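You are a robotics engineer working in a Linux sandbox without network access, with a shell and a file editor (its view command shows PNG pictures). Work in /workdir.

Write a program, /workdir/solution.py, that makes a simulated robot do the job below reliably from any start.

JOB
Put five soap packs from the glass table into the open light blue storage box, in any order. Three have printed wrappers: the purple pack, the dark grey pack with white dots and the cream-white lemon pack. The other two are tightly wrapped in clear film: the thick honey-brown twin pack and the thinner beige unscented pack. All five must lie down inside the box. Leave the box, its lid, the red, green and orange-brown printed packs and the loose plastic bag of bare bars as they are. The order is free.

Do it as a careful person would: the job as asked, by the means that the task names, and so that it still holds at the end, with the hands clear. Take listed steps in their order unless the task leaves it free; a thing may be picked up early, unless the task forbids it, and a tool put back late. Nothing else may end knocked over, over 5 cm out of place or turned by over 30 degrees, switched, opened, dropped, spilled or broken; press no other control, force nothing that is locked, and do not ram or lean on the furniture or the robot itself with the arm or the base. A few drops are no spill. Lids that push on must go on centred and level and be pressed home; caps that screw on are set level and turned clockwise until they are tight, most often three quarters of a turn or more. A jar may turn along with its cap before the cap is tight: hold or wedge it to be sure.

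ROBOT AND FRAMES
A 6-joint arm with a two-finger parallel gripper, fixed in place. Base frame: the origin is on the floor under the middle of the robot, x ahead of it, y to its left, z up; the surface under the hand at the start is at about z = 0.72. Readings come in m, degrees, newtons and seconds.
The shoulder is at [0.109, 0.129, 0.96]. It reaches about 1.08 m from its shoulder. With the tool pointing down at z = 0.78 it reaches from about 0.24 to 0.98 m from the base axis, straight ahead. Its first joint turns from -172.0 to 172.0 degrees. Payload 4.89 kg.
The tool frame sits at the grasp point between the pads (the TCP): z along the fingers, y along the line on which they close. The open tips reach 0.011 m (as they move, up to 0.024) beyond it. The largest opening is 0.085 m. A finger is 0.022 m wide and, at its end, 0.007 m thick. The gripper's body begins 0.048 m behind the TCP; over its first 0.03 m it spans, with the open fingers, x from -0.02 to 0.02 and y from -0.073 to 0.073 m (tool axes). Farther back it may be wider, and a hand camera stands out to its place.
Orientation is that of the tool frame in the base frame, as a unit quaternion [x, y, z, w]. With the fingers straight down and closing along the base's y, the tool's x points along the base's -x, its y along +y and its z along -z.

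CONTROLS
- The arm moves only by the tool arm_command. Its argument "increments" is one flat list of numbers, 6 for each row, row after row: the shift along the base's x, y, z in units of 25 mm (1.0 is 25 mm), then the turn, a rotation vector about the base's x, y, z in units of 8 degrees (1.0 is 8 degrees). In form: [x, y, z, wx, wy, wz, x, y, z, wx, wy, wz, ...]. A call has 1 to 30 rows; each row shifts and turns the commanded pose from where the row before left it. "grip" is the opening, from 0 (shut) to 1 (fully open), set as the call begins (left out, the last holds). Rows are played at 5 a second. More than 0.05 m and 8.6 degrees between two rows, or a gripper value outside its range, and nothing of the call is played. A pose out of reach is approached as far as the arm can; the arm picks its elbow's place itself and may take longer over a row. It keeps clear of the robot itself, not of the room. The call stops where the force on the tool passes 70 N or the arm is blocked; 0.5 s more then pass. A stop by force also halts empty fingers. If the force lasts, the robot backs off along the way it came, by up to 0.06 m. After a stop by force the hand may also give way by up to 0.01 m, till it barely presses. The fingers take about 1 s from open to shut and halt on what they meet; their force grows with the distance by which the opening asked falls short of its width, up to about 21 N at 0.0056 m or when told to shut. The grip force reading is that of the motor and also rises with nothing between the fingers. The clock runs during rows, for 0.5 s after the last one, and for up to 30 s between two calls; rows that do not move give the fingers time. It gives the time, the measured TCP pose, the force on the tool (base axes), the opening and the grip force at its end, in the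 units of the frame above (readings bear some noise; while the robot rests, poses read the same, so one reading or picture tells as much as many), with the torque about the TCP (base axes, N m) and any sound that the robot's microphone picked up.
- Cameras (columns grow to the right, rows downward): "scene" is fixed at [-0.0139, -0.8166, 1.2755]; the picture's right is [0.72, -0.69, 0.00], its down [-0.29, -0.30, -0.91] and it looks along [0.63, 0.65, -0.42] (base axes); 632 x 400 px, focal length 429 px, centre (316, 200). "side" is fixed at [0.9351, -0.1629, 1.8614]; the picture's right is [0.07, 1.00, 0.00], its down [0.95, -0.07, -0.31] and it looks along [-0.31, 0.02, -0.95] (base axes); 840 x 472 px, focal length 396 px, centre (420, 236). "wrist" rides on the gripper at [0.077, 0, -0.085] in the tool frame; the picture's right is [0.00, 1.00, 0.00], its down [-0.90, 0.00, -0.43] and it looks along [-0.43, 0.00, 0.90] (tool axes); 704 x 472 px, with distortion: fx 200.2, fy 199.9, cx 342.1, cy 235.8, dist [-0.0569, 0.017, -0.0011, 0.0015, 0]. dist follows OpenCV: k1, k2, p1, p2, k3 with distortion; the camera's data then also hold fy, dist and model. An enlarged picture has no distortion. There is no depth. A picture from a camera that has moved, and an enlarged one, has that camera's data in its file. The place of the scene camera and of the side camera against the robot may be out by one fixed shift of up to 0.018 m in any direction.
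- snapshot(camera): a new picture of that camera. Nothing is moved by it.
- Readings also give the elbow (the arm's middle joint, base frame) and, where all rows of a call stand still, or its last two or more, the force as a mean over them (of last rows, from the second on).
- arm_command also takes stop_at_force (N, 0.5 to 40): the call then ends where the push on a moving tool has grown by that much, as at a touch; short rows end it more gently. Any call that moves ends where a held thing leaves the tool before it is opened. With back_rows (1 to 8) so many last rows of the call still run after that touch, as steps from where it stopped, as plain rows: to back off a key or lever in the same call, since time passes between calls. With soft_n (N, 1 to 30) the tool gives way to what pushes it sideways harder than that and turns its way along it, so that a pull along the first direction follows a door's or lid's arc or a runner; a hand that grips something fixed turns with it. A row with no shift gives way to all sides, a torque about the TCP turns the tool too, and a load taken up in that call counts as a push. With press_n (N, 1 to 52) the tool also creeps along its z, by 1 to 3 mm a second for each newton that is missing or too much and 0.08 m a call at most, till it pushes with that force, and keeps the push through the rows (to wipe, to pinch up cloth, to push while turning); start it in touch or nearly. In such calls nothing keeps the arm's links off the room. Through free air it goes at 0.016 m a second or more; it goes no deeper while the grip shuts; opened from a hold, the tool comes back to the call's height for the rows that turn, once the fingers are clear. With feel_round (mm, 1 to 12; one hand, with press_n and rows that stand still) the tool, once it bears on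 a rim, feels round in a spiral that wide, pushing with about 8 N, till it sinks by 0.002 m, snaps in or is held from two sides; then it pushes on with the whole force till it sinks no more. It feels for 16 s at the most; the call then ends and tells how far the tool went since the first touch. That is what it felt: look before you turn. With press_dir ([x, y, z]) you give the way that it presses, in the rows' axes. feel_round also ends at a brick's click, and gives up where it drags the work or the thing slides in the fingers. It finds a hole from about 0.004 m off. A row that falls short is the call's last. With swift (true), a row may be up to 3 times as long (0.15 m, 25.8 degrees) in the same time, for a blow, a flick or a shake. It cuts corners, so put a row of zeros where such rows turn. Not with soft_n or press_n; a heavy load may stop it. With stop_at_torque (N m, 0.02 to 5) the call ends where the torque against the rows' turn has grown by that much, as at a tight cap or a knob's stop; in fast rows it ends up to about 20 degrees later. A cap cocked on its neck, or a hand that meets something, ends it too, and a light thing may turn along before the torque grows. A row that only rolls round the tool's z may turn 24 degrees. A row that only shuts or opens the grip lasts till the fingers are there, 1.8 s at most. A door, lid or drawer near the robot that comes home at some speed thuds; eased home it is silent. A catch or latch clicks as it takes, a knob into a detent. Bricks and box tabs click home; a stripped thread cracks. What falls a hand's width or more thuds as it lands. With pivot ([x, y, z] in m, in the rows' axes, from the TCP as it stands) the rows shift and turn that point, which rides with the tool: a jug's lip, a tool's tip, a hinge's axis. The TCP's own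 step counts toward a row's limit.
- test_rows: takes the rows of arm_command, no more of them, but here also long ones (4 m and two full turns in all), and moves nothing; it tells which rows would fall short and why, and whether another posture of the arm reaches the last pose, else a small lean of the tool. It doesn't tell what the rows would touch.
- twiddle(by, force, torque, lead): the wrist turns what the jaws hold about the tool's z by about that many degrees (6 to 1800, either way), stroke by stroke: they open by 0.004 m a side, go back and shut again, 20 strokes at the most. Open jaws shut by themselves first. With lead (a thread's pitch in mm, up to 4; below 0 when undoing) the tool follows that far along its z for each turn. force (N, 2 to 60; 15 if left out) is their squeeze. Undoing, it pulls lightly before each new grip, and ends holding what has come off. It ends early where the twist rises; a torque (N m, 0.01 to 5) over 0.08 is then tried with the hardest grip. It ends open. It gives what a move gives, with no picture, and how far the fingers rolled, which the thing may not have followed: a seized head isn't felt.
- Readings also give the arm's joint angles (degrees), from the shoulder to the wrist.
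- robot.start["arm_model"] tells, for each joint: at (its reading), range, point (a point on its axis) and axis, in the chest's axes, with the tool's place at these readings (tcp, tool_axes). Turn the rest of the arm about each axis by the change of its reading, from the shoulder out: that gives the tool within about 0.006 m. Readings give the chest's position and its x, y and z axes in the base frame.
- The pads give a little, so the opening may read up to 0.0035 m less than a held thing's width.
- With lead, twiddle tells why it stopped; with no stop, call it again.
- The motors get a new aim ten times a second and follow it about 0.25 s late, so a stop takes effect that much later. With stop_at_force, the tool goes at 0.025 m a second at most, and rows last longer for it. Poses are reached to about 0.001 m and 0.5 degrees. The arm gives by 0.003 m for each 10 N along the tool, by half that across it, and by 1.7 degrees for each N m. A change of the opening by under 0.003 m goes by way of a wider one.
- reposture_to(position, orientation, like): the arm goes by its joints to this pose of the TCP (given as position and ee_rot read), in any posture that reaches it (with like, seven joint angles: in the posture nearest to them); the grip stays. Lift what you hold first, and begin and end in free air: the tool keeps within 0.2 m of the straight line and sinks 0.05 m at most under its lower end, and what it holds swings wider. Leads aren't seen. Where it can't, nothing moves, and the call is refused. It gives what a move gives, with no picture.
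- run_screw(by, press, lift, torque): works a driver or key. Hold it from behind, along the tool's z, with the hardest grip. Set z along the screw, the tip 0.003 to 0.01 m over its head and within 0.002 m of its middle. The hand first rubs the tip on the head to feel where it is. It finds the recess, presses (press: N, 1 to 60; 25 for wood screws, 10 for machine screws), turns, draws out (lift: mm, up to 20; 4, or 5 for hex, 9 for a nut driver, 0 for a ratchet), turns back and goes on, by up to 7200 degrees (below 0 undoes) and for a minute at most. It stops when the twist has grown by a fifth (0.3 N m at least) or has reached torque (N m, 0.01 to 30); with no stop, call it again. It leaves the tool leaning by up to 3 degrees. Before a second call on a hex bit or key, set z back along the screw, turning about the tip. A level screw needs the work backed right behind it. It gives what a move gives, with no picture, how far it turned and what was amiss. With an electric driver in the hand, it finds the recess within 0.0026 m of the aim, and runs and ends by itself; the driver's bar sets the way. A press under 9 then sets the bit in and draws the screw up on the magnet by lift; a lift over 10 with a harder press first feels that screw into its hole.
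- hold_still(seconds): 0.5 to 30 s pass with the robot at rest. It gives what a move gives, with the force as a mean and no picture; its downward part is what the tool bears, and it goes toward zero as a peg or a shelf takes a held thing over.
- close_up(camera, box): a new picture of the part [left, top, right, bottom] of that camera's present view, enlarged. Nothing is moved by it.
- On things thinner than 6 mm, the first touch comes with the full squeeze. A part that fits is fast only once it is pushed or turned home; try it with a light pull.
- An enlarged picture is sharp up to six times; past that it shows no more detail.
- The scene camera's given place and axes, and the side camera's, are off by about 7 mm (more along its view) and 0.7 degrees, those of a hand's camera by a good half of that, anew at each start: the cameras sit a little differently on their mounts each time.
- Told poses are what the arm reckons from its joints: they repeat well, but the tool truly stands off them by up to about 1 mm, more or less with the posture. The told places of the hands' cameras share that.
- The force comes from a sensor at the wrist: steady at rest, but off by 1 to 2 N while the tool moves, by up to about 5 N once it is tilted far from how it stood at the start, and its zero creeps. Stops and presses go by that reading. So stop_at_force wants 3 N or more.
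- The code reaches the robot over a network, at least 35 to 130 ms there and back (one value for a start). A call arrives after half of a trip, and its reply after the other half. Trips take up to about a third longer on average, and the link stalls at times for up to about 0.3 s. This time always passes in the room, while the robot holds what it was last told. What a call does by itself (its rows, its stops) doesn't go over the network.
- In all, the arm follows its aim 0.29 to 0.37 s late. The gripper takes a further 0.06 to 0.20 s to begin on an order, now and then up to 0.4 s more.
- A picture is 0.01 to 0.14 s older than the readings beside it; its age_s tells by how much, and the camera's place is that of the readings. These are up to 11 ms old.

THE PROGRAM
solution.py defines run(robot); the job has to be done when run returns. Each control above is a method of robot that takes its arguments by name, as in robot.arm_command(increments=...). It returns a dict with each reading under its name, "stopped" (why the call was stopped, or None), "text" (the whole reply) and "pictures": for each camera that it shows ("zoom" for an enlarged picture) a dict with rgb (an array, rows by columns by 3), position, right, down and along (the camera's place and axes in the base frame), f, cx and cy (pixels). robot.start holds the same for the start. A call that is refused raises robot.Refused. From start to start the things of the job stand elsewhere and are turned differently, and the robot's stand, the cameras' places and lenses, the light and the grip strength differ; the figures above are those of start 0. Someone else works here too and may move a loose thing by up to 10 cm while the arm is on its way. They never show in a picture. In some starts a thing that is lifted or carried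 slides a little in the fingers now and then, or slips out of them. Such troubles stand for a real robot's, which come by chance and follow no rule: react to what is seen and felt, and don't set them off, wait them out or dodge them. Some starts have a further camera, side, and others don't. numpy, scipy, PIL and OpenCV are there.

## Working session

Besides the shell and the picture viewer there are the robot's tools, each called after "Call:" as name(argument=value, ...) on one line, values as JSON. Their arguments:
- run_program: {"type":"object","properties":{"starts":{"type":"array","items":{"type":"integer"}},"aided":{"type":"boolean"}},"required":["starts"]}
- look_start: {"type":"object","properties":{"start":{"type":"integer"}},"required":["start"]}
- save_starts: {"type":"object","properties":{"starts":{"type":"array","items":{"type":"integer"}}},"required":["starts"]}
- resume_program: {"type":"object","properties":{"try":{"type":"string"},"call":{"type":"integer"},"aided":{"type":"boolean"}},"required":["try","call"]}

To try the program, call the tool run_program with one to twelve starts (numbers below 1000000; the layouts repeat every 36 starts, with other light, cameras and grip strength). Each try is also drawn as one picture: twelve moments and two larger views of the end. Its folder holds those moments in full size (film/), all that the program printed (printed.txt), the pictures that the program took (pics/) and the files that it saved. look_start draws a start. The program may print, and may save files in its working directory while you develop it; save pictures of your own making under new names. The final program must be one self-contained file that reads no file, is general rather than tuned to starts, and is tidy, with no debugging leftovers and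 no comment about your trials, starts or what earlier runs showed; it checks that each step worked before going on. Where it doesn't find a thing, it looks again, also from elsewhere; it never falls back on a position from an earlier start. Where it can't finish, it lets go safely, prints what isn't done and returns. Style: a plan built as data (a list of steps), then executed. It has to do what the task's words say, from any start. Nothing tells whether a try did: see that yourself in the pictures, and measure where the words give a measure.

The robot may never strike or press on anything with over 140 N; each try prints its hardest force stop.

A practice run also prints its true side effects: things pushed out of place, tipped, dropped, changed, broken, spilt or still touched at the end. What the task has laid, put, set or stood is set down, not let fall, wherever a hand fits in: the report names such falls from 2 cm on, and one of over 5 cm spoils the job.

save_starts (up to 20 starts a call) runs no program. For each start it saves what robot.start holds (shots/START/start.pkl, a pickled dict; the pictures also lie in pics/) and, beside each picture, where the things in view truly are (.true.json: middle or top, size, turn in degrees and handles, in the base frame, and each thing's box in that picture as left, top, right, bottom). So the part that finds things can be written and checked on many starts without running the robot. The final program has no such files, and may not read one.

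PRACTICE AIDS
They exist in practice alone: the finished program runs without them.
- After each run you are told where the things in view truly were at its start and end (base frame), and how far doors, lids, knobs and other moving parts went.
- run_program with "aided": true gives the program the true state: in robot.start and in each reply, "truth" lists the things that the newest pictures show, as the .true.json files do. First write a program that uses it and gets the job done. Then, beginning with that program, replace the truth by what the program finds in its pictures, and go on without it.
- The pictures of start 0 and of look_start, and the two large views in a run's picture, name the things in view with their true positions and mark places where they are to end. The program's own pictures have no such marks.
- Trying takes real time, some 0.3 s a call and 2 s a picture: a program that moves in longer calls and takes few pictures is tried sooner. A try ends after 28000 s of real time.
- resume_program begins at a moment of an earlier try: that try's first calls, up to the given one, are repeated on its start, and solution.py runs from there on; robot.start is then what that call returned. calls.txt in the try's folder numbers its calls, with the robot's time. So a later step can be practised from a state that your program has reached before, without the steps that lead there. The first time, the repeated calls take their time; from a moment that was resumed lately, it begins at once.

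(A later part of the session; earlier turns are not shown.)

View /workdir/runs/003_start0/film.png

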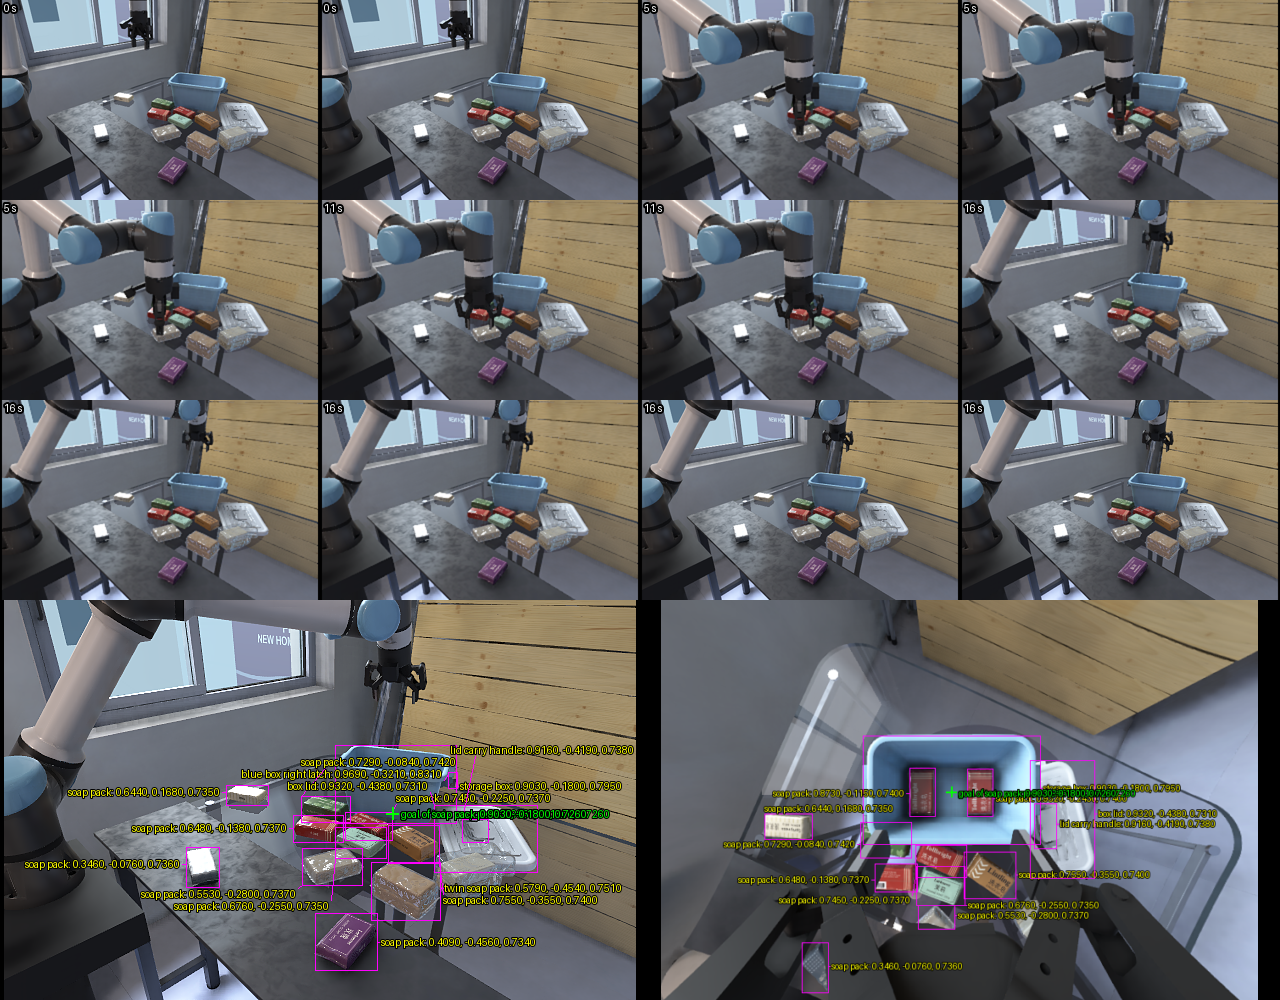

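```bash
cd /workdir; python3 - <<'E'
import cv2,numpy as np
d='runs/003_start0/pics/'
ims=[cv2.imread(d+n+'_zoom.png') for n in '003 006 010 011 012 017'.split()]
print([i.shape for i in ims])
ims=[cv2.resize(i,(int(i.shape[1]*600/i.shape[0]),600),interpolation=cv2.INTER_CUBIC) for i in ims]
a=np.hstack([i[:,(i.shape[1]-600)//2:][:,:600] for i in ims[:3]]);b=np.hstack([i[:,(i.shape[1]-600)//2:][:,:600] for i in ims[3:]])
cv2.imwrite('dev/a.png',np.vstack([a,b]))
E
grep '^zoom' runs/003_start0/printed.txt | cut -c1-500 | sed 's/.*along/along/'
```

```text
[(400, 632, 3), (400, 632, 3), (400, 632, 3), (472, 840, 3), (400, 632, 3), (474, 704, 3)]
along': array([ 0.6296,  0.6533, -0.4204]), 'f': 572.4, 'cx': 309.3, 'cy': 213.3, 'age_s': 0.078, 'rgb': (400, 632, 3)}}
along': array([ 0.6296,  0.6533, -0.4204]), 'f': 572.4, 'cx': 309.3, 'cy': 213.3, 'age_s': 0.098, 'rgb': (400, 632, 3)}}
along': array([ 0.6296,  0.6533, -0.4204]), 'f': 572.4, 'cx': 309.3, 'cy': 213.3, 'age_s': 0.078, 'rgb': (400, 632, 3)}}
along': array([-0.3083,  0.0232, -0.951 ]), 'f': 1247.3, 'cx': 445.2, 'cy': -129.0, 'age_s': 0.083, 'rgb': (472, 840, 3)}}
along': array([ 0.6296,  0.6533, -0.4204]), 'f': 1144.8, 'cx': 108.0, 'cy': 229.3, 'age_s': 0.085, 'rgb': (400, 632, 3)}}
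along': array([-0.0125, -0.0017, -0.9999]), 'f': 301.1, 'cx': 353.3, 'cy': 277.3, 'age_s': 0.076, 'rgb': (474, 704, 3)}}
```

View /workdir/dev/a.png

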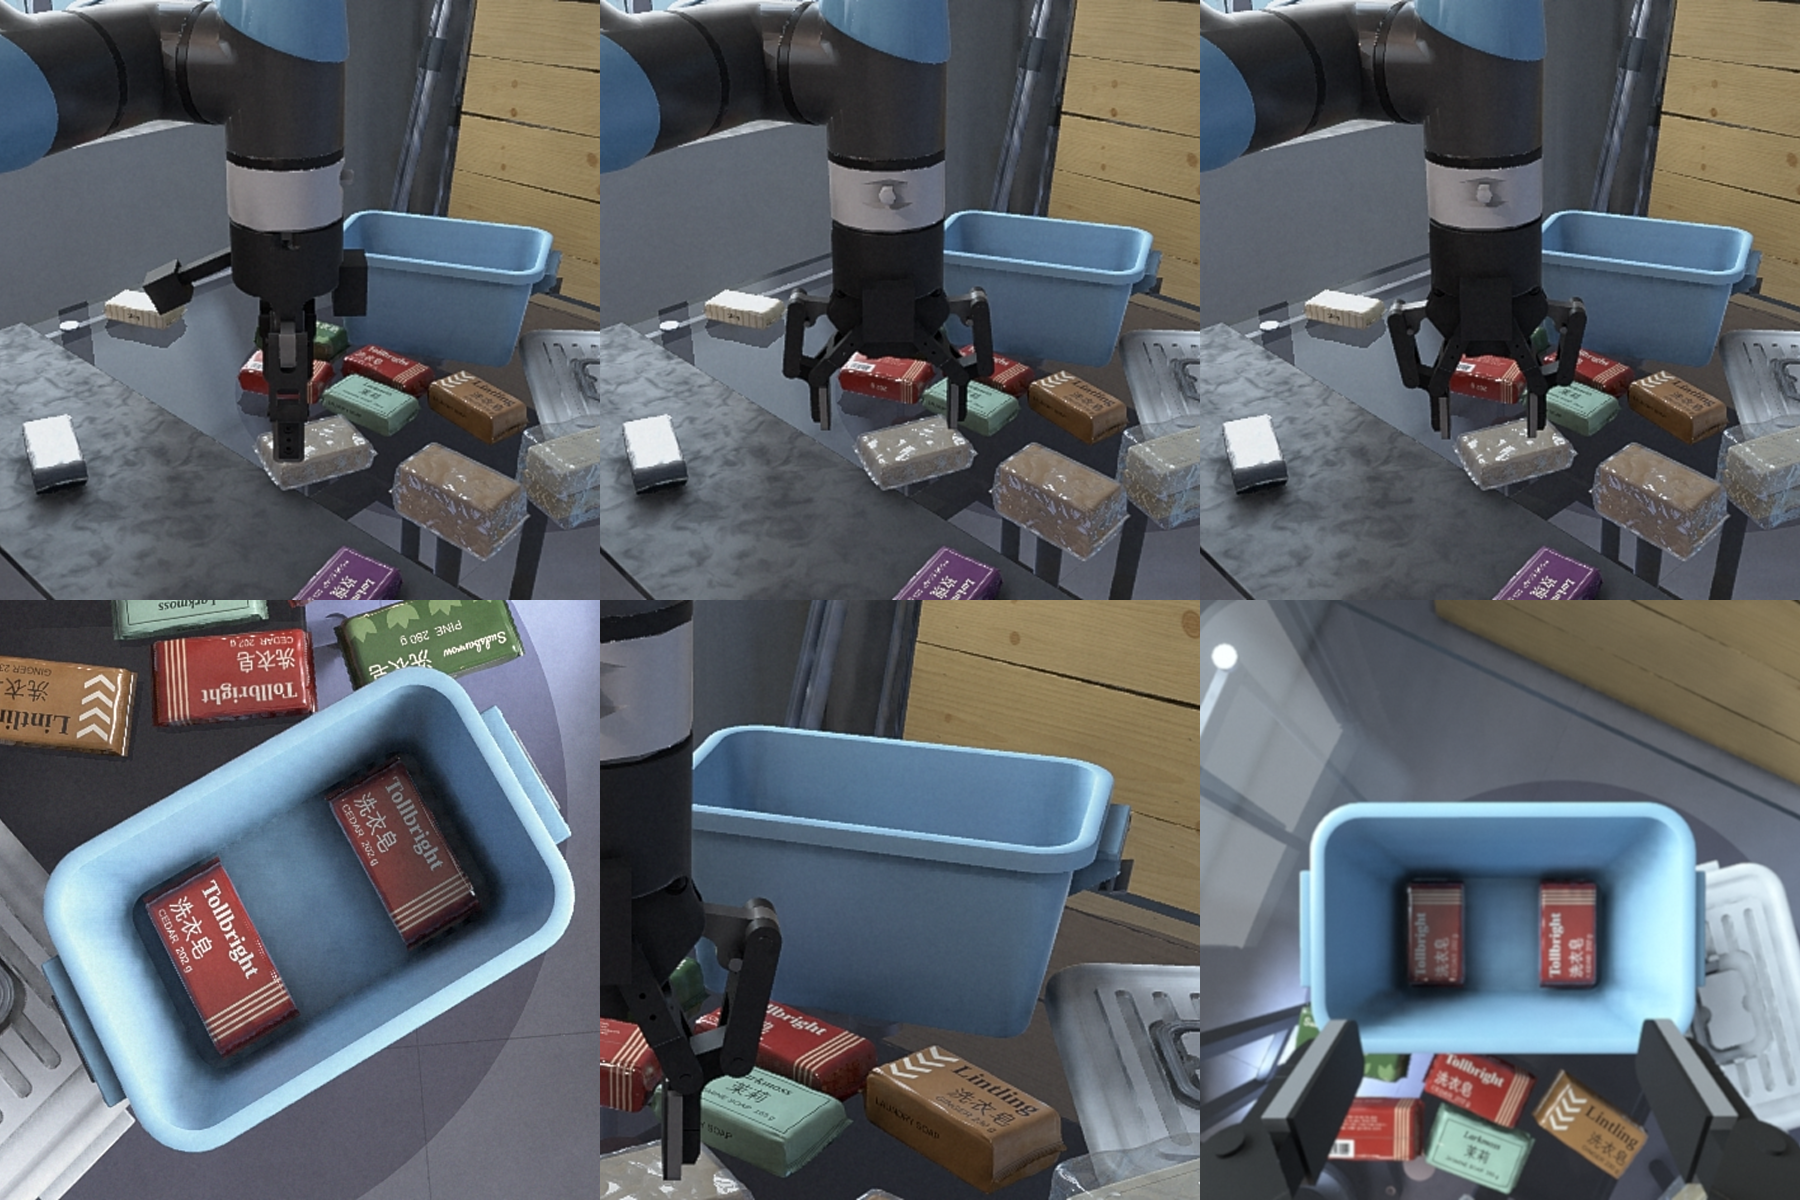

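```bash
cd /workdir; cat > dev/geo.py <<'E'
import numpy as np, cv2, json, pickle
from scipy.spatial.transform import Rotation as Rot
def load(path):
    c=json.load(open(path+'.json')); c={k:(np.array(v) if isinstance(v,list) else v) for k,v in c.items()}
    c['rgb']=cv2.imread(path+'.png')[:,:,::-1].copy(); return c
def project(c,P):
    d=np.asarray(P)-c['position']; z=d@c['along']; x=d@c['right']/z; y=d@c['down']/z
    if 'dist' in c:
        k1,k2,p1,p2,k3=c['dist']; r=x*x+y*y; g=1+r*(k1+r*(k2+r*k3))
        x,y=x*g+2*p1*x*y+p2*(r+2*x*x),y*g+p1*(r+2*y*y)+2*p2*x*y
    return np.stack([c['cx']+c['f']*x,c['cy']+c.get('fy',c['f'])*y],-1)
def plane(c,o,a,b,ra,rb,s,grid=0.01,gain=1):
    A,B=np.meshgrid(np.arange(ra[0],ra[1],s),np.arange(rb[0],rb[1],s))
    uv=project(c,o+A[...,None]*a+B[...,None]*b).astype(np.float32)-0.5
    im=cv2.remap(c['rgb'],uv[...,0],uv[...,1],cv2.INTER_CUBIC)[:,:,::-1].copy()
    if gain!=1: im=(255*(im/255.)**gain).astype(np.uint8)
    if grid:
        for k in range(-40,41):
            for j in range(-40,41):
                cv2.circle(im,(int(round((k*grid-ra[0])/s)),int(round((j*grid-rb[0])/s))),2 if (k%5==0 and j%5==0) else 1,(0,0,255) if k==0 or j==0 else (0,255,255),-1)
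    return im
E
python3 - <<'E'
import sys; sys.path.insert(0,'dev')
from geo import *
d='runs/003_start0/pics/'
o=np.array([0.35,-0.45,0.95]);a=np.array([np.cos(np.radians(136)),np.sin(np.radians(136)),0]);z=np.array([0,0,-1.])
ims=[plane(load(d+n+'_zoom'),o,-a,z,(-0.11,0.09),(-0.2,0.04),0.0003,gain=0.55) for n in ('003','006','010')]
cv2.imwrite('dev/a.png',np.hstack(ims))
o=np.array([0.903,-0.18,0]);u=np.array([np.cos(np.radians(-65)),np.sin(np.radians(-65)),0]);v=np.cross(z,u)
ims=[[plane(load(d+n+'_zoom'),o+[0,0,h],u,v,(-0.17,0.17),(-0.11,0.11),0.0004,gain=0.6) for h in (0.87,0.723)] for n in ('011','017')]
cv2.imwrite('dev/b.png',np.vstack([np.hstack(i) for i in ims]))
E
```

```text
(no output)
```

View /workdir/dev/a.png

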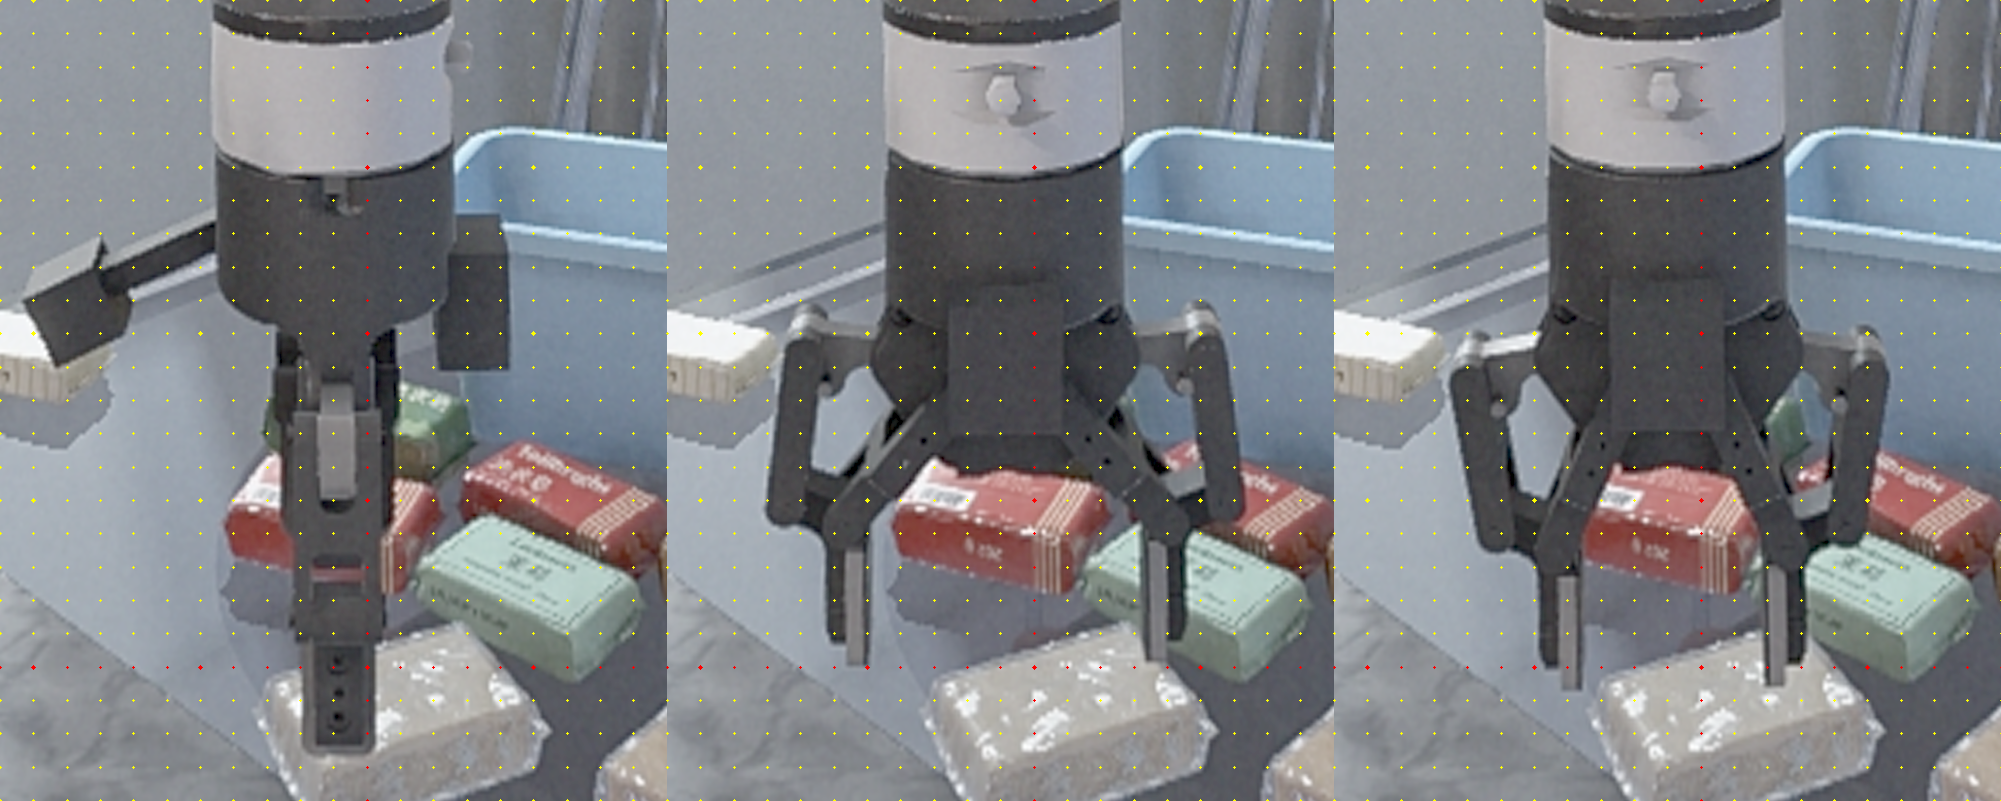

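View /workdir/dev/b.png

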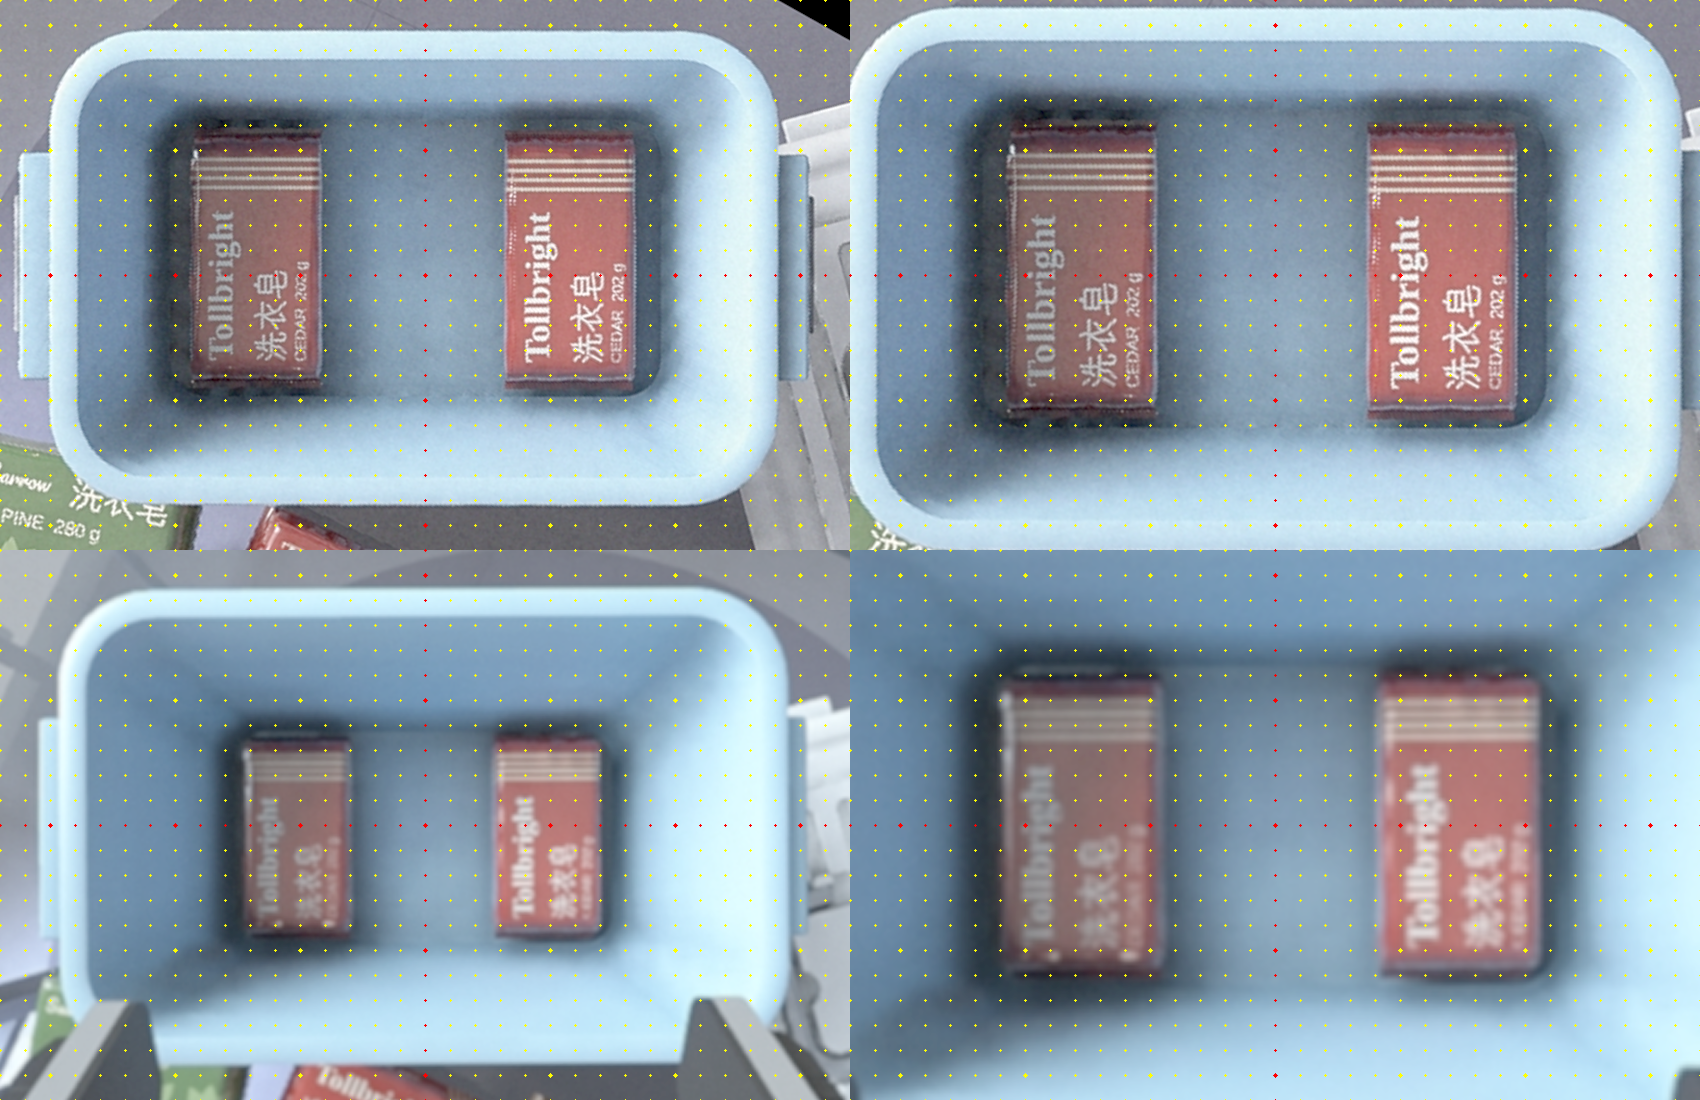

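```bash
cd /workdir; cat > dev/reach.py <<'E'
import numpy as np
from scipy.spatial.transform import Rotation as Rot
from scipy.optimize import differential_evolution
def stretch(p,R):
    a=R[:,2]; w=p-0.242*a-np.array([0.06,0,0.96])
    j1=np.arctan2(w[1],w[0])-np.arcsin(0.134/np.hypot(w[0],w[1]))
    n=np.array([-np.sin(j1),np.cos(j1),0]); d=np.cross(a,n); d/=np.linalg.norm(d)
    w1=w-0.1*d-0.134*n
    return np.linalg.norm(w1)
def hand(w):
    h=w/2; tip=0.011+0.013*np.sqrt(max(0,1-(w/0.085)**2))*0.77; P=[]
    def seg(a,b,n=6): P.extend(np.linspace(a,b,n))
    for s in (1,-1):
        for t in (1,-1):
            seg((t*.011,s*(h+.007),tip),(t*.011,s*(h+.0105),tip-.007),2)
            seg((t*.011,s*(h+.0105),tip-.007),(t*.011,s*(h+.012),tip-.038),3)
            seg((t*.0135,s*(h+.029),tip-.043),(t*.0135,s*.067,-.085))
            seg((t*.0135,s*(h+.012),tip-.038),(t*.0135,s*(h+.029),tip-.043),3)
        seg((-.052,s*.016,-.077),(-.052,s*.016,-.112))
        seg((.066,s*.013,-.074),(.089,s*.013,-.083),3); seg((.089,s*.013,-.083),(.095,s*.013,-.105),3)
        seg((.066,s*.013,-.09),(.035,s*.013,-.12),3)
    for a in np.linspace(0,2*np.pi,16,endpoint=False): seg((.038*np.cos(a),.038*np.sin(a),-.085),(.039*np.cos(a),.039*np.sin(a),-.2),12)
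    return np.array(P)
def wall(P):
    z=np.minimum(P[:,2],0.87); k=(0.87-z)*0.02/0.147; r=0.028
    q=np.abs(P[:,:2])-np.stack([0.134-k-r,0.084-k-r],1)
    d=-(np.linalg.norm(np.maximum(q,0),axis=1)+np.minimum(q.max(1),0)-r)
    up=P[:,2]-0.87
    return np.where(up>0,np.hypot(np.maximum(d,0),up),d)
def R_of(az,pitch,roll): return (Rot.from_euler('z',az,degrees=True)*Rot.from_euler('x',roll,degrees=True)*Rot.from_euler('y',-pitch,degrees=True)).as_matrix()@np.diag([1,-1,-1.])
if __name__=='__main__':
  print(stretch(np.array([0.6046,-0.0632,1.0806]),R_of(180,0,0)),np.sqrt(.425**2+.392**2+2*.425*.392*np.cos(np.radians(92.8))))
  for box in ((1.003,-0.28),(1.003,-0.18),(0.903,-0.18)):
    B=Rot.from_euler('z',25,degrees=True).as_matrix()  # box frame: x = v (short), y = u (long, towards robot's left)
    for name,size,u,zb in (('lemon floor',(.115,.056,.03),0,.723),('twin floor',(.123,.062,.062),0,.723),('beige',(.119,.072,.034),-.02,.758),('beige near',(.119,.072,.034),.05,.758),('purple near',(.109,.062,.029),.06,.758),('twin near',(.123,.062,.062),.06,.758),('twin mid',(.123,.062,.062),-.02,.758),('grey',(.119,.056,.032),-.02,.792)):
        size=np.array(size); H=hand(size[1]+0.008); tip=H[:,2].max()
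        C=np.array([[i,j,k] for i in(-1,1) for j in(-1,1) for k in(-1,1)])*size/2*[0.97,1,1]
        def f(x,show=False):
            v,off,pitch,roll,yaw=x
            R=R_of(yaw,pitch,roll); Rp=R_of(yaw,0,roll)@np.diag([1,-1,-1.])
            c=np.array([v,u,0]); c[2]=zb-(C@Rp.T)[:,2].min()
            tipp=c+Rp@np.array([off,0,size[2]/2-0.023]); p=tipp-tip*R[:,2]
            q=H@R.T+p; q=np.c_[q[:,1],q[:,0],q[:,2]]; ch=wall(q).min()
            q=C@Rp.T+c; q=np.c_[q[:,1],q[:,0],q[:,2]]; cp=wall(q).min()
            st=stretch(B@p+[*box,0],B@R)
            if show: print(box,name,np.round(x[:2],3),np.round(x[2:]),'hand %.4f pack %.4f stretch %.3f'%(ch,cp,st))
            return -min(ch,cp+0.004,0.012)+5*max(0,st-0.810)+1e-4*abs(roll)+0.05*abs(off)+2e-5*abs(pitch)+5e-5*abs(yaw)
        r=differential_evolution(f,[(-.02,.02),(-.015,.015),(-10,35),(-22,22),(-12,12)],seed=0,maxiter=40,popsize=10,polish=False,tol=1e-4)
        f(r.x,True)
E
python3 dev/reach.py
```

```text
0.5637204404726934 0.563925754602591
(1.003, -0.28) lemon floor [0. 0.] [ 10. -12.  -1.] hand 0.0089 pack 0.0075 stretch 0.810
(1.003, -0.28) twin floor [0. 0.] [ 12. -10.   1.] hand 0.0084 pack 0.0043 stretch 0.810
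(1.003, -0.28) beige [0.002 0.   ] [ 12. -16.  -1.] hand 0.0121 pack 0.0081 stretch 0.809
(1.003, -0.28) beige near [0.002 0.013] [18.  5.  2.] hand 0.0111 pack 0.0078 stretch 0.810
(1.003, -0.28) purple near [0.011 0.009] [21. 10.  1.] hand 0.0087 pack 0.0046 stretch 0.810
(1.003, -0.28) twin near [-0.001 -0.   ] [14.  6.  2.] hand 0.0120 pack 0.0084 stretch 0.810
(1.003, -0.28) twin mid [ 0.001 -0.   ] [ 14. -12.   0.] hand 0.0121 pack 0.0082 stretch 0.810
(1.003, -0.28) grey [0.006 0.   ] [ 19. -10.  -1.] hand 0.0125 pack 0.0090 stretch 0.810
(1.003, -0.18) lemon floor [ 0.001 -0.   ] [10. -3. -0.] hand 0.0089 pack 0.0072 stretch 0.810
(1.003, -0.18) twin floor [-0.  0.] [12. -0. -0.] hand 0.0085 pack 0.0043 stretch 0.809
(1.003, -0.18) beige [0.002 0.   ] [12. -6. -0.] hand 0.0123 pack 0.0085 stretch 0.810
(1.003, -0.18) beige near [-0.002 -0.   ] [7. 6. 0.] hand 0.0120 pack 0.0091 stretch 0.810
(1.003, -0.18) purple near [0.006 0.   ] [12. 13.  0.] hand 0.0120 pack 0.0099 stretch 0.810
(1.003, -0.18) twin near [-0.001 -0.   ] [7. 6. 0.] hand 0.0120 pack 0.0086 stretch 0.810
(1.003, -0.18) twin mid [0.001 0.   ] [14. -2. -0.] hand 0.0122 pack 0.0085 stretch 0.810
(1.003, -0.18) grey [0.008 0.   ] [18. -0. -0.] hand 0.0133 pack 0.0081 stretch 0.808
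(0.903, -0.18) lemon floor [-0.003 -0.   ] [8. 0. 0.] hand 0.0090 pack 0.0054 stretch 0.721
(0.903, -0.18) twin floor [ 0. -0.] [ 7.  0. -0.] hand 0.0087 pack 0.0043 stretch 0.727
(0.903, -0.18) beige [-0.003  0.   ] [ 7. -0.  0.] hand 0.0121 pack 0.0080 stretch 0.740
(0.903, -0.18) beige near [-0.002 -0.   ] [7. 6. 0.] hand 0.0120 pack 0.0088 stretch 0.713
(0.903, -0.18) purple near [-0.007 -0.   ] [ 5. 12.  0.] hand 0.0120 pack 0.0087 stretch 0.725
(0.903, -0.18) twin near [ 0.001 -0.   ] [-0.  5.  0.] hand 0.0120 pack 0.0085 stretch 0.738
(0.903, -0.18) twin mid [0.001 0.   ] [ 0. -0.  0.] hand 0.0229 pack 0.0084 stretch 0.770
(0.903, -0.18) grey [-0.002  0.   ] [-0. -0.  0.] hand 0.0285 pack 0.0132 stretch 0.769
```

```bash
cd /workdir; python3 - <<'E'
import sys; sys.path.insert(0,'dev')
from geo import *
ims=[]
for s in (19,4):
  c=load(f'shots/{s}/pics/000_side')
  row=[]
  for h in (0,0.72):
    im=plane(c,np.array([0,0,h]),np.array([0,1.,0]),np.array([1.,0,0]),(-1.3,1.0),(-0.4,1.7),0.003,grid=0.1,gain=0.8); row.append(im)
  ims.append(np.hstack(row))
cv2.imwrite('dev/a.png',np.vstack(ims))
E
```

```text
(no output)
```

View /workdir/dev/a.png

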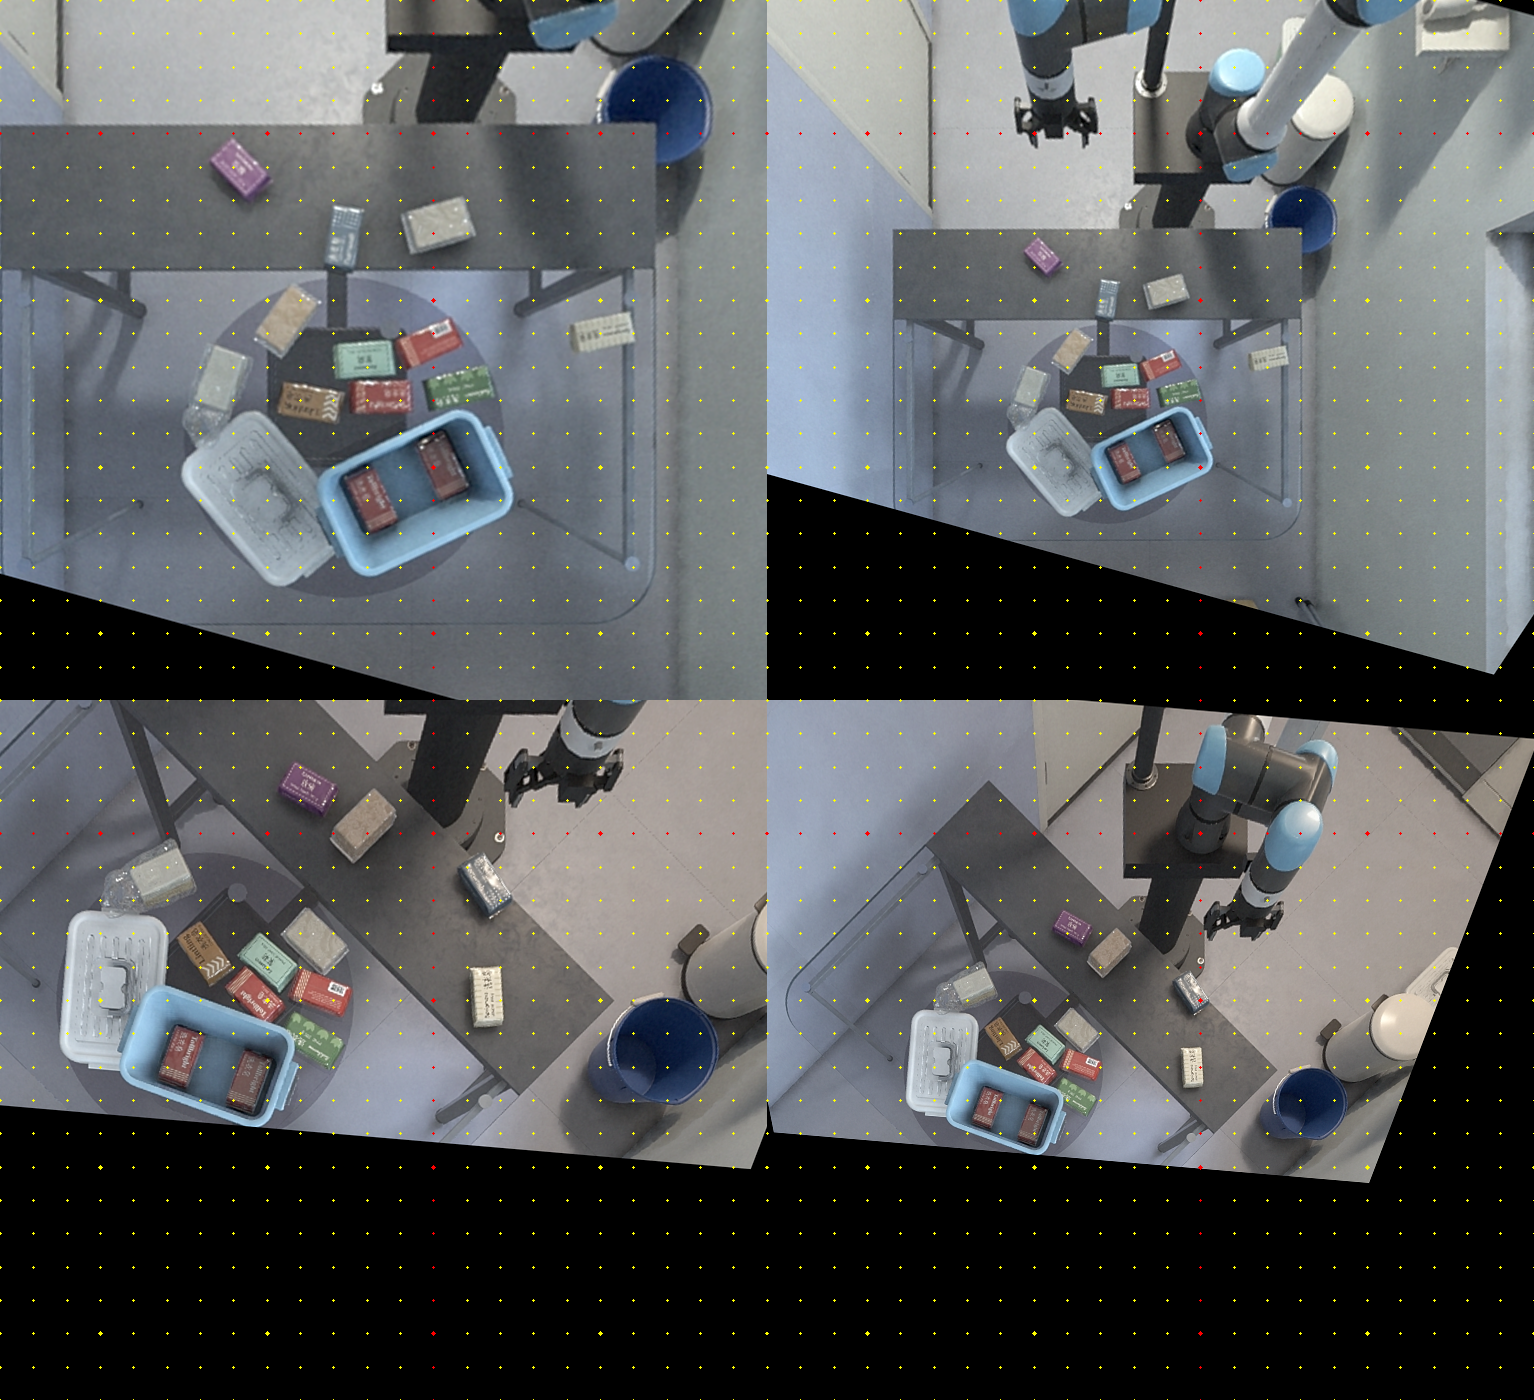

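```bash
cd /workdir; cat > solution.py <<'E'
import numpy as np, pickle
from collections import namedtuple
from scipy.spatial.transform import Rotation

TABLE=0.72; RIM=0.87; FLOOR=0.723
SIZES=dict(lemon=(.115,.056,.030),beige=(.119,.072,.034),twin=(.123,.062,.062),grey=(.119,.056,.032),purple=(.109,.062,.029))
FLIP=np.diag([1.,-1.,-1.])
def turn(az,pitch=0.,roll=0.): return Rotation.from_euler('ZXY',[az,roll,-pitch],degrees=True).as_matrix()
def wrap(a,period=360.): return (a+period/2)%period-period/2
class Pose(namedtuple('Pose','p az pitch roll')):
    @property
    def R(self): return turn(self.az,self.pitch,self.roll)@FLIP
    def shifted(self,d): return self._replace(p=self.p+d)
def up(h): return np.array([0,0,h])
def tip(w): return 0.011+0.010*np.sqrt(max(0,1-(w/0.085)**2))
class Arm:
    def __init__(s,robot):
        s.robot=robot; s.state=robot.start; s.log=[]
        s.base=np.array([0.06,0,0.96])
    @property
    def pose(s):
        az,roll,pitch=Rotation.from_matrix(Rotation.from_quat(s.state['ee_rot']).as_matrix()@FLIP).as_euler('ZXY',degrees=True)
        return Pose(np.array(s.state['position']),az,-pitch,roll)
    def posture(s,pose):
        R=pose.R; a=R[:,2]; w=pose.p-0.242*a-s.base
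        j1=np.arctan2(w[1],w[0])-np.arcsin(min(1,0.134/np.hypot(w[0],w[1])))
        n=np.array([-np.sin(j1),np.cos(j1),0]); d=np.cross(a,n); d/=np.linalg.norm(d)
        j6=np.arctan2(np.cross(-d,R[:,0])@a,-d@R[:,0])
        w1=w-0.1*d-0.134*n
        return np.linalg.norm(w1),np.degrees(j1),np.degrees(j6)
    def unwound(s,pose):
        _,j1,j6=s.posture(pose); g=j1+180-j6
        return g+wrap(pose.az-g)
    def play(s,poses,**kw):
        rows=[]; last=s.pose
        for q in poses:
            rows.append(np.r_[(q.p-last.p)/0.025,Rotation.from_matrix(q.R@last.R.T).as_rotvec(degrees=True)/8]); last=q
        for i in range(0,len(rows),30):
            s.state=s.robot.arm_command(increments=np.ravel(rows[i:i+30]).tolist(),**kw)
            r=s.state
            print('  mv t=%.1f err'%r['time'],np.round((np.array(r['position'])-poses[min(i+29,len(poses)-1)].p)*1000,1),'F',r['ft_force'],'w',r['grip_width'],r['grip_force'],'j',r['joint angles'][3],r['joint angles'][6],r['stopped'],{k:v for k,v in r.items() if k not in s.robot.start and k not in('truth',"joints allow a turn about the tool's z of")})
            if s.state['stopped']: return False
        return True
    def move(s,goal,step=0.04,swing=7.,arc=False,**kw):
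        a=s.pose
        def coords(q):
            d=q.p-s.base
            xy=[np.hypot(d[0],d[1]),np.arctan2(d[1],d[0])] if arc else q.p[:2]
            return np.r_[xy,q.p[2],s.unwound(q),q.pitch,q.roll]
        c0,c1=coords(a),coords(goal)
        def at(t):
            c=c0+(c1-c0)*t
            xy=s.base[:2]+c[0]*np.array([np.cos(c[1]),np.sin(c[1])]) if arc else c[:2]
            q=Pose(np.r_[xy,c[2]],*c[3:])
            out=np.r_[xy-s.base[:2],0]; out/=np.linalg.norm(out)
            for _ in range(3):
                q=q.shifted(-out*max(0,s.posture(q)[0]-0.813))
            return q
        n=1
        while True:
            t=np.linspace(0,1,n+1); t=0.5*t+0.5*(1-np.cos(np.pi*t))/2
            P=[at(x) for x in t]
            if all(np.linalg.norm(u.p-v.p)<=step and np.degrees(Rotation.from_matrix(u.R@v.R.T).magnitude())<=swing for u,v in zip(P,P[1:])): break
            n+=1+n//8
        return s.play(P[1:]+[P[-1]],**kw)
    def feel(s,dist,step=0.003,force=4.):
        a=s.pose; n=int(np.ceil(dist/step))
        return not s.play([a.shifted(up(-dist*(i+1)/n)) for i in range(n)],stop_at_force=force)
    def grip(s,w,rows=3):
        s.play([s.pose]*rows,grip=float(np.clip(w/0.085,0,1)))
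    def snap(s,tag,box=None):
        r=s.robot.snapshot(camera='wrist') if box is None else s.robot.close_up(camera='wrist',box=box)
        s.log.append(dict(tag=tag,state={k:v for k,v in s.state.items() if k not in('pictures','text')},pic=list(r['pictures'].values())[0],truth=r.get('truth')))
        return r
def hand(w):
    h=w/2; t0=tip(w); P=[]
    def seg(a,b,n=4): P.extend(np.linspace(a,b,n))
    for s in (1,-1):
        for t in (1,-1):
            seg((t*.011,s*(h+.007),t0),(t*.011,s*(h+.0105),t0-.007),2)
            seg((t*.011,s*(h+.0105),t0-.007),(t*.011,s*(h+.012),t0-.038),4)
            seg((t*.0135,s*(h+.029),t0-.043),(t*.0135,s*.067,-.085))
        seg((-.052,s*.016,-.077),(-.052,s*.016,-.112),6)
        seg((.066,s*.013,-.074),(.089,s*.013,-.083),3); seg((.089,s*.013,-.083),(.095,s*.013,-.105),4)
    for a in np.linspace(0,2*np.pi,12,endpoint=False): seg((.038*np.cos(a),.038*np.sin(a),-.085),(.039*np.cos(a),.039*np.sin(a),-.17),9)
    return np.array(P)
def wall(P):
    k=np.maximum(RIM-P[...,2],0)*0.02/0.147; r=0.028
    q=np.abs(P[...,:2])-np.stack([0.084-k-r,0.134-k-r],-1)
    d=-(np.linalg.norm(np.maximum(q,0),axis=-1)+np.minimum(q.max(-1),0)-r)
    return np.where(P[...,2]>RIM,np.hypot(np.maximum(d,0),P[...,2]-RIM),d)
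CORN=np.array([[i,j,k] for i in(-1,1) for j in(-1,1) for k in(-1,1)])/2
def plan_place(arm,box,baz,size,y,zb,bite):
    size=np.array(size); H=hand(size[1]+0.006); best=None; B=turn(baz)
    for pitch in range(0,27,2):
      for roll in range(-20,21,2):
        Rp=turn(0,0,roll); R=turn(0,pitch,roll)@FLIP; C=CORN*size*[.97,1,1]@Rp.T
        for x in (-.004,0,.004,.008):
            c=np.array([x,y,zb-C[:,2].min()])
            p=c+Rp@up(size[2]/2-bite)-tip(size[1])*R[:,2]
            ch=wall(H@R.T+p).min(); cp=wall(C+c).min()
            q=Pose(B@p+[*box,0],baz,pitch,roll); st,_,j6=arm.posture(q)
            cost=-min(ch,cp+.004,.014)+5*max(0,st-.809)+2e-4*abs(roll)+2e-5*abs(pitch-8)+.05*abs(x)+max(0,abs(j6)-170)
            if best is None or cost<best[0]: best=(cost,q,ch,cp,st,x)
    print(' place',best)
    return best[1]
def run(robot):
    arm=Arm(robot); T=robot.start['truth']
    b=[t for t in T if t['name']=='storage box'][0]; box=np.array(b['centre'][:2]); baz=b['yaw']+90
    def find(T,name):
        l=[t for t in T if tuple(t.get('size',()))==SIZES[name]]
        if name=='purple': l=[t for t in l if np.linalg.norm(np.array(t['centre'][:2])-box)>0.26 or len(l)==1]
        return l[0] if l else None
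    known={n:find(T,n) for n in SIZES}
    def refresh(r):
        for n in SIZES:
            l=[t for t in r['truth'] if tuple(t.get('size',()))==SIZES[n] and (n!='purple' or np.linalg.norm(np.array(t['centre'][:2])-known[n]['centre'][:2])<0.11)]
            if l: known[n]=l[0]
    def polar(r,b,z): return np.r_[arm.base[:2]+r*np.array([np.cos(np.radians(b)),np.sin(np.radians(b))]),z]
    try:
        for r,be,z,az,pitch in ((.62,-20,1.15,180,20),(.55,18,1.1,270,25),(.6,-55,1.1,90,25),(.5,-20,1.1,25,35)):
            arm.move(Pose(polar(r,be,z),be+az,pitch,0),arc=True,step=.048,swing=8.4); refresh(arm.snap('survey'))
        arm.move(Pose(np.r_[box,1.0]+turn(baz)@[-.07,0,0],baz,25,0),arc=True,step=.048,swing=8.4); arm.snap('box')
        for name,y,zb,bite in (('lemon',0,FLOOR,.019),('beige',-.028,.758,.025),('twin',.06,.758,.03),('grey',-.026,.79,.024),('purple',.056,.82,.022)):
            size=SIZES[name]; print(name)
            place=plan_place(arm,box,baz,size,y,zb,bite)
            def grasp_pose():
                t=known[name]; opts=[]
                for az in (t['yaw'],t['yaw']+180):
                    for dp in (0,-3,-6,-9):
                      for da in (0,-4,4):
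                        pitch=place.pitch+dp; R=turn(az+da,pitch)@FLIP
                        q=Pose(np.array(t['centre'])+up(size[2]/2-bite)-tip(size[1])*R[:,2],az+da,pitch,0)
                        st,_,j6=arm.posture(q); st2=arm.posture(q.shifted(up(.1)))[0]
                        opts.append((1000*max(0,st2-.808)+1000*max(0,.25-st)+10*max(0,abs(j6)-170)+abs(dp)+abs(da)+abs(j6-135)/200,q))
                return min(opts,key=lambda o:o[0])[1]
            g=grasp_pose(); opening=min(.085,size[1]+.022)
            arm.move(g._replace(p=np.r_[g.p[:2],0.93]),arc=True,step=.048,swing=8.4,grip=1.)
            refresh(arm.snap('high '+name)); g=grasp_pose()
            arm.move(g.shifted(up(bite+.03)),grip=opening/.085)
            refresh(arm.snap('low '+name)); g2=grasp_pose()
            if np.linalg.norm(g2.p-g.p)>.002: print('MOVED',g2.p-g.p); g=g2; arm.move(g.shifted(up(bite+.03)))
            arm.feel(bite+.03,step=.005)
            arm.grip(0,1); arm.snap('grasped '+name)
            arm.move(g._replace(p=np.r_[g.p[:2],g.p[2]+.17]),step=.03); refresh(arm.snap('lifted '+name)); print('  truth',known[name])
            hover=place._replace(p=np.r_[place.p[:2],g.p[2]+.175],pitch=place.pitch)
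            arm.move(hover,arc=True); refresh(arm.snap('over '+name)); print('  truth',known[name])
            arm.move(place.shifted(up(.03)),step=.015,stop_at_force=6) if name=='lemon' else arm.move(place.shifted(up(.03)),step=.015)
            arm.feel(.036,step=.0025)
            print('  down by',arm.pose.p-place.p); refresh(arm.snap('down '+name)); print('  truth',known[name])
            arm.grip(arm.state['grip_width']+.008,3)
            arm.move(hover,step=.02)
            arm.move(Pose(np.r_[box,0.97]+turn(baz)@[-.05,0,0],baz,25,0),grip=1.); refresh(arm.snap('after '+name)); print('  truth',known[name])
    finally:
        pickle.dump(arm.log,open('log.pkl','wb'))
E
python3 -c "import solution"
```

```text
(no output)
```

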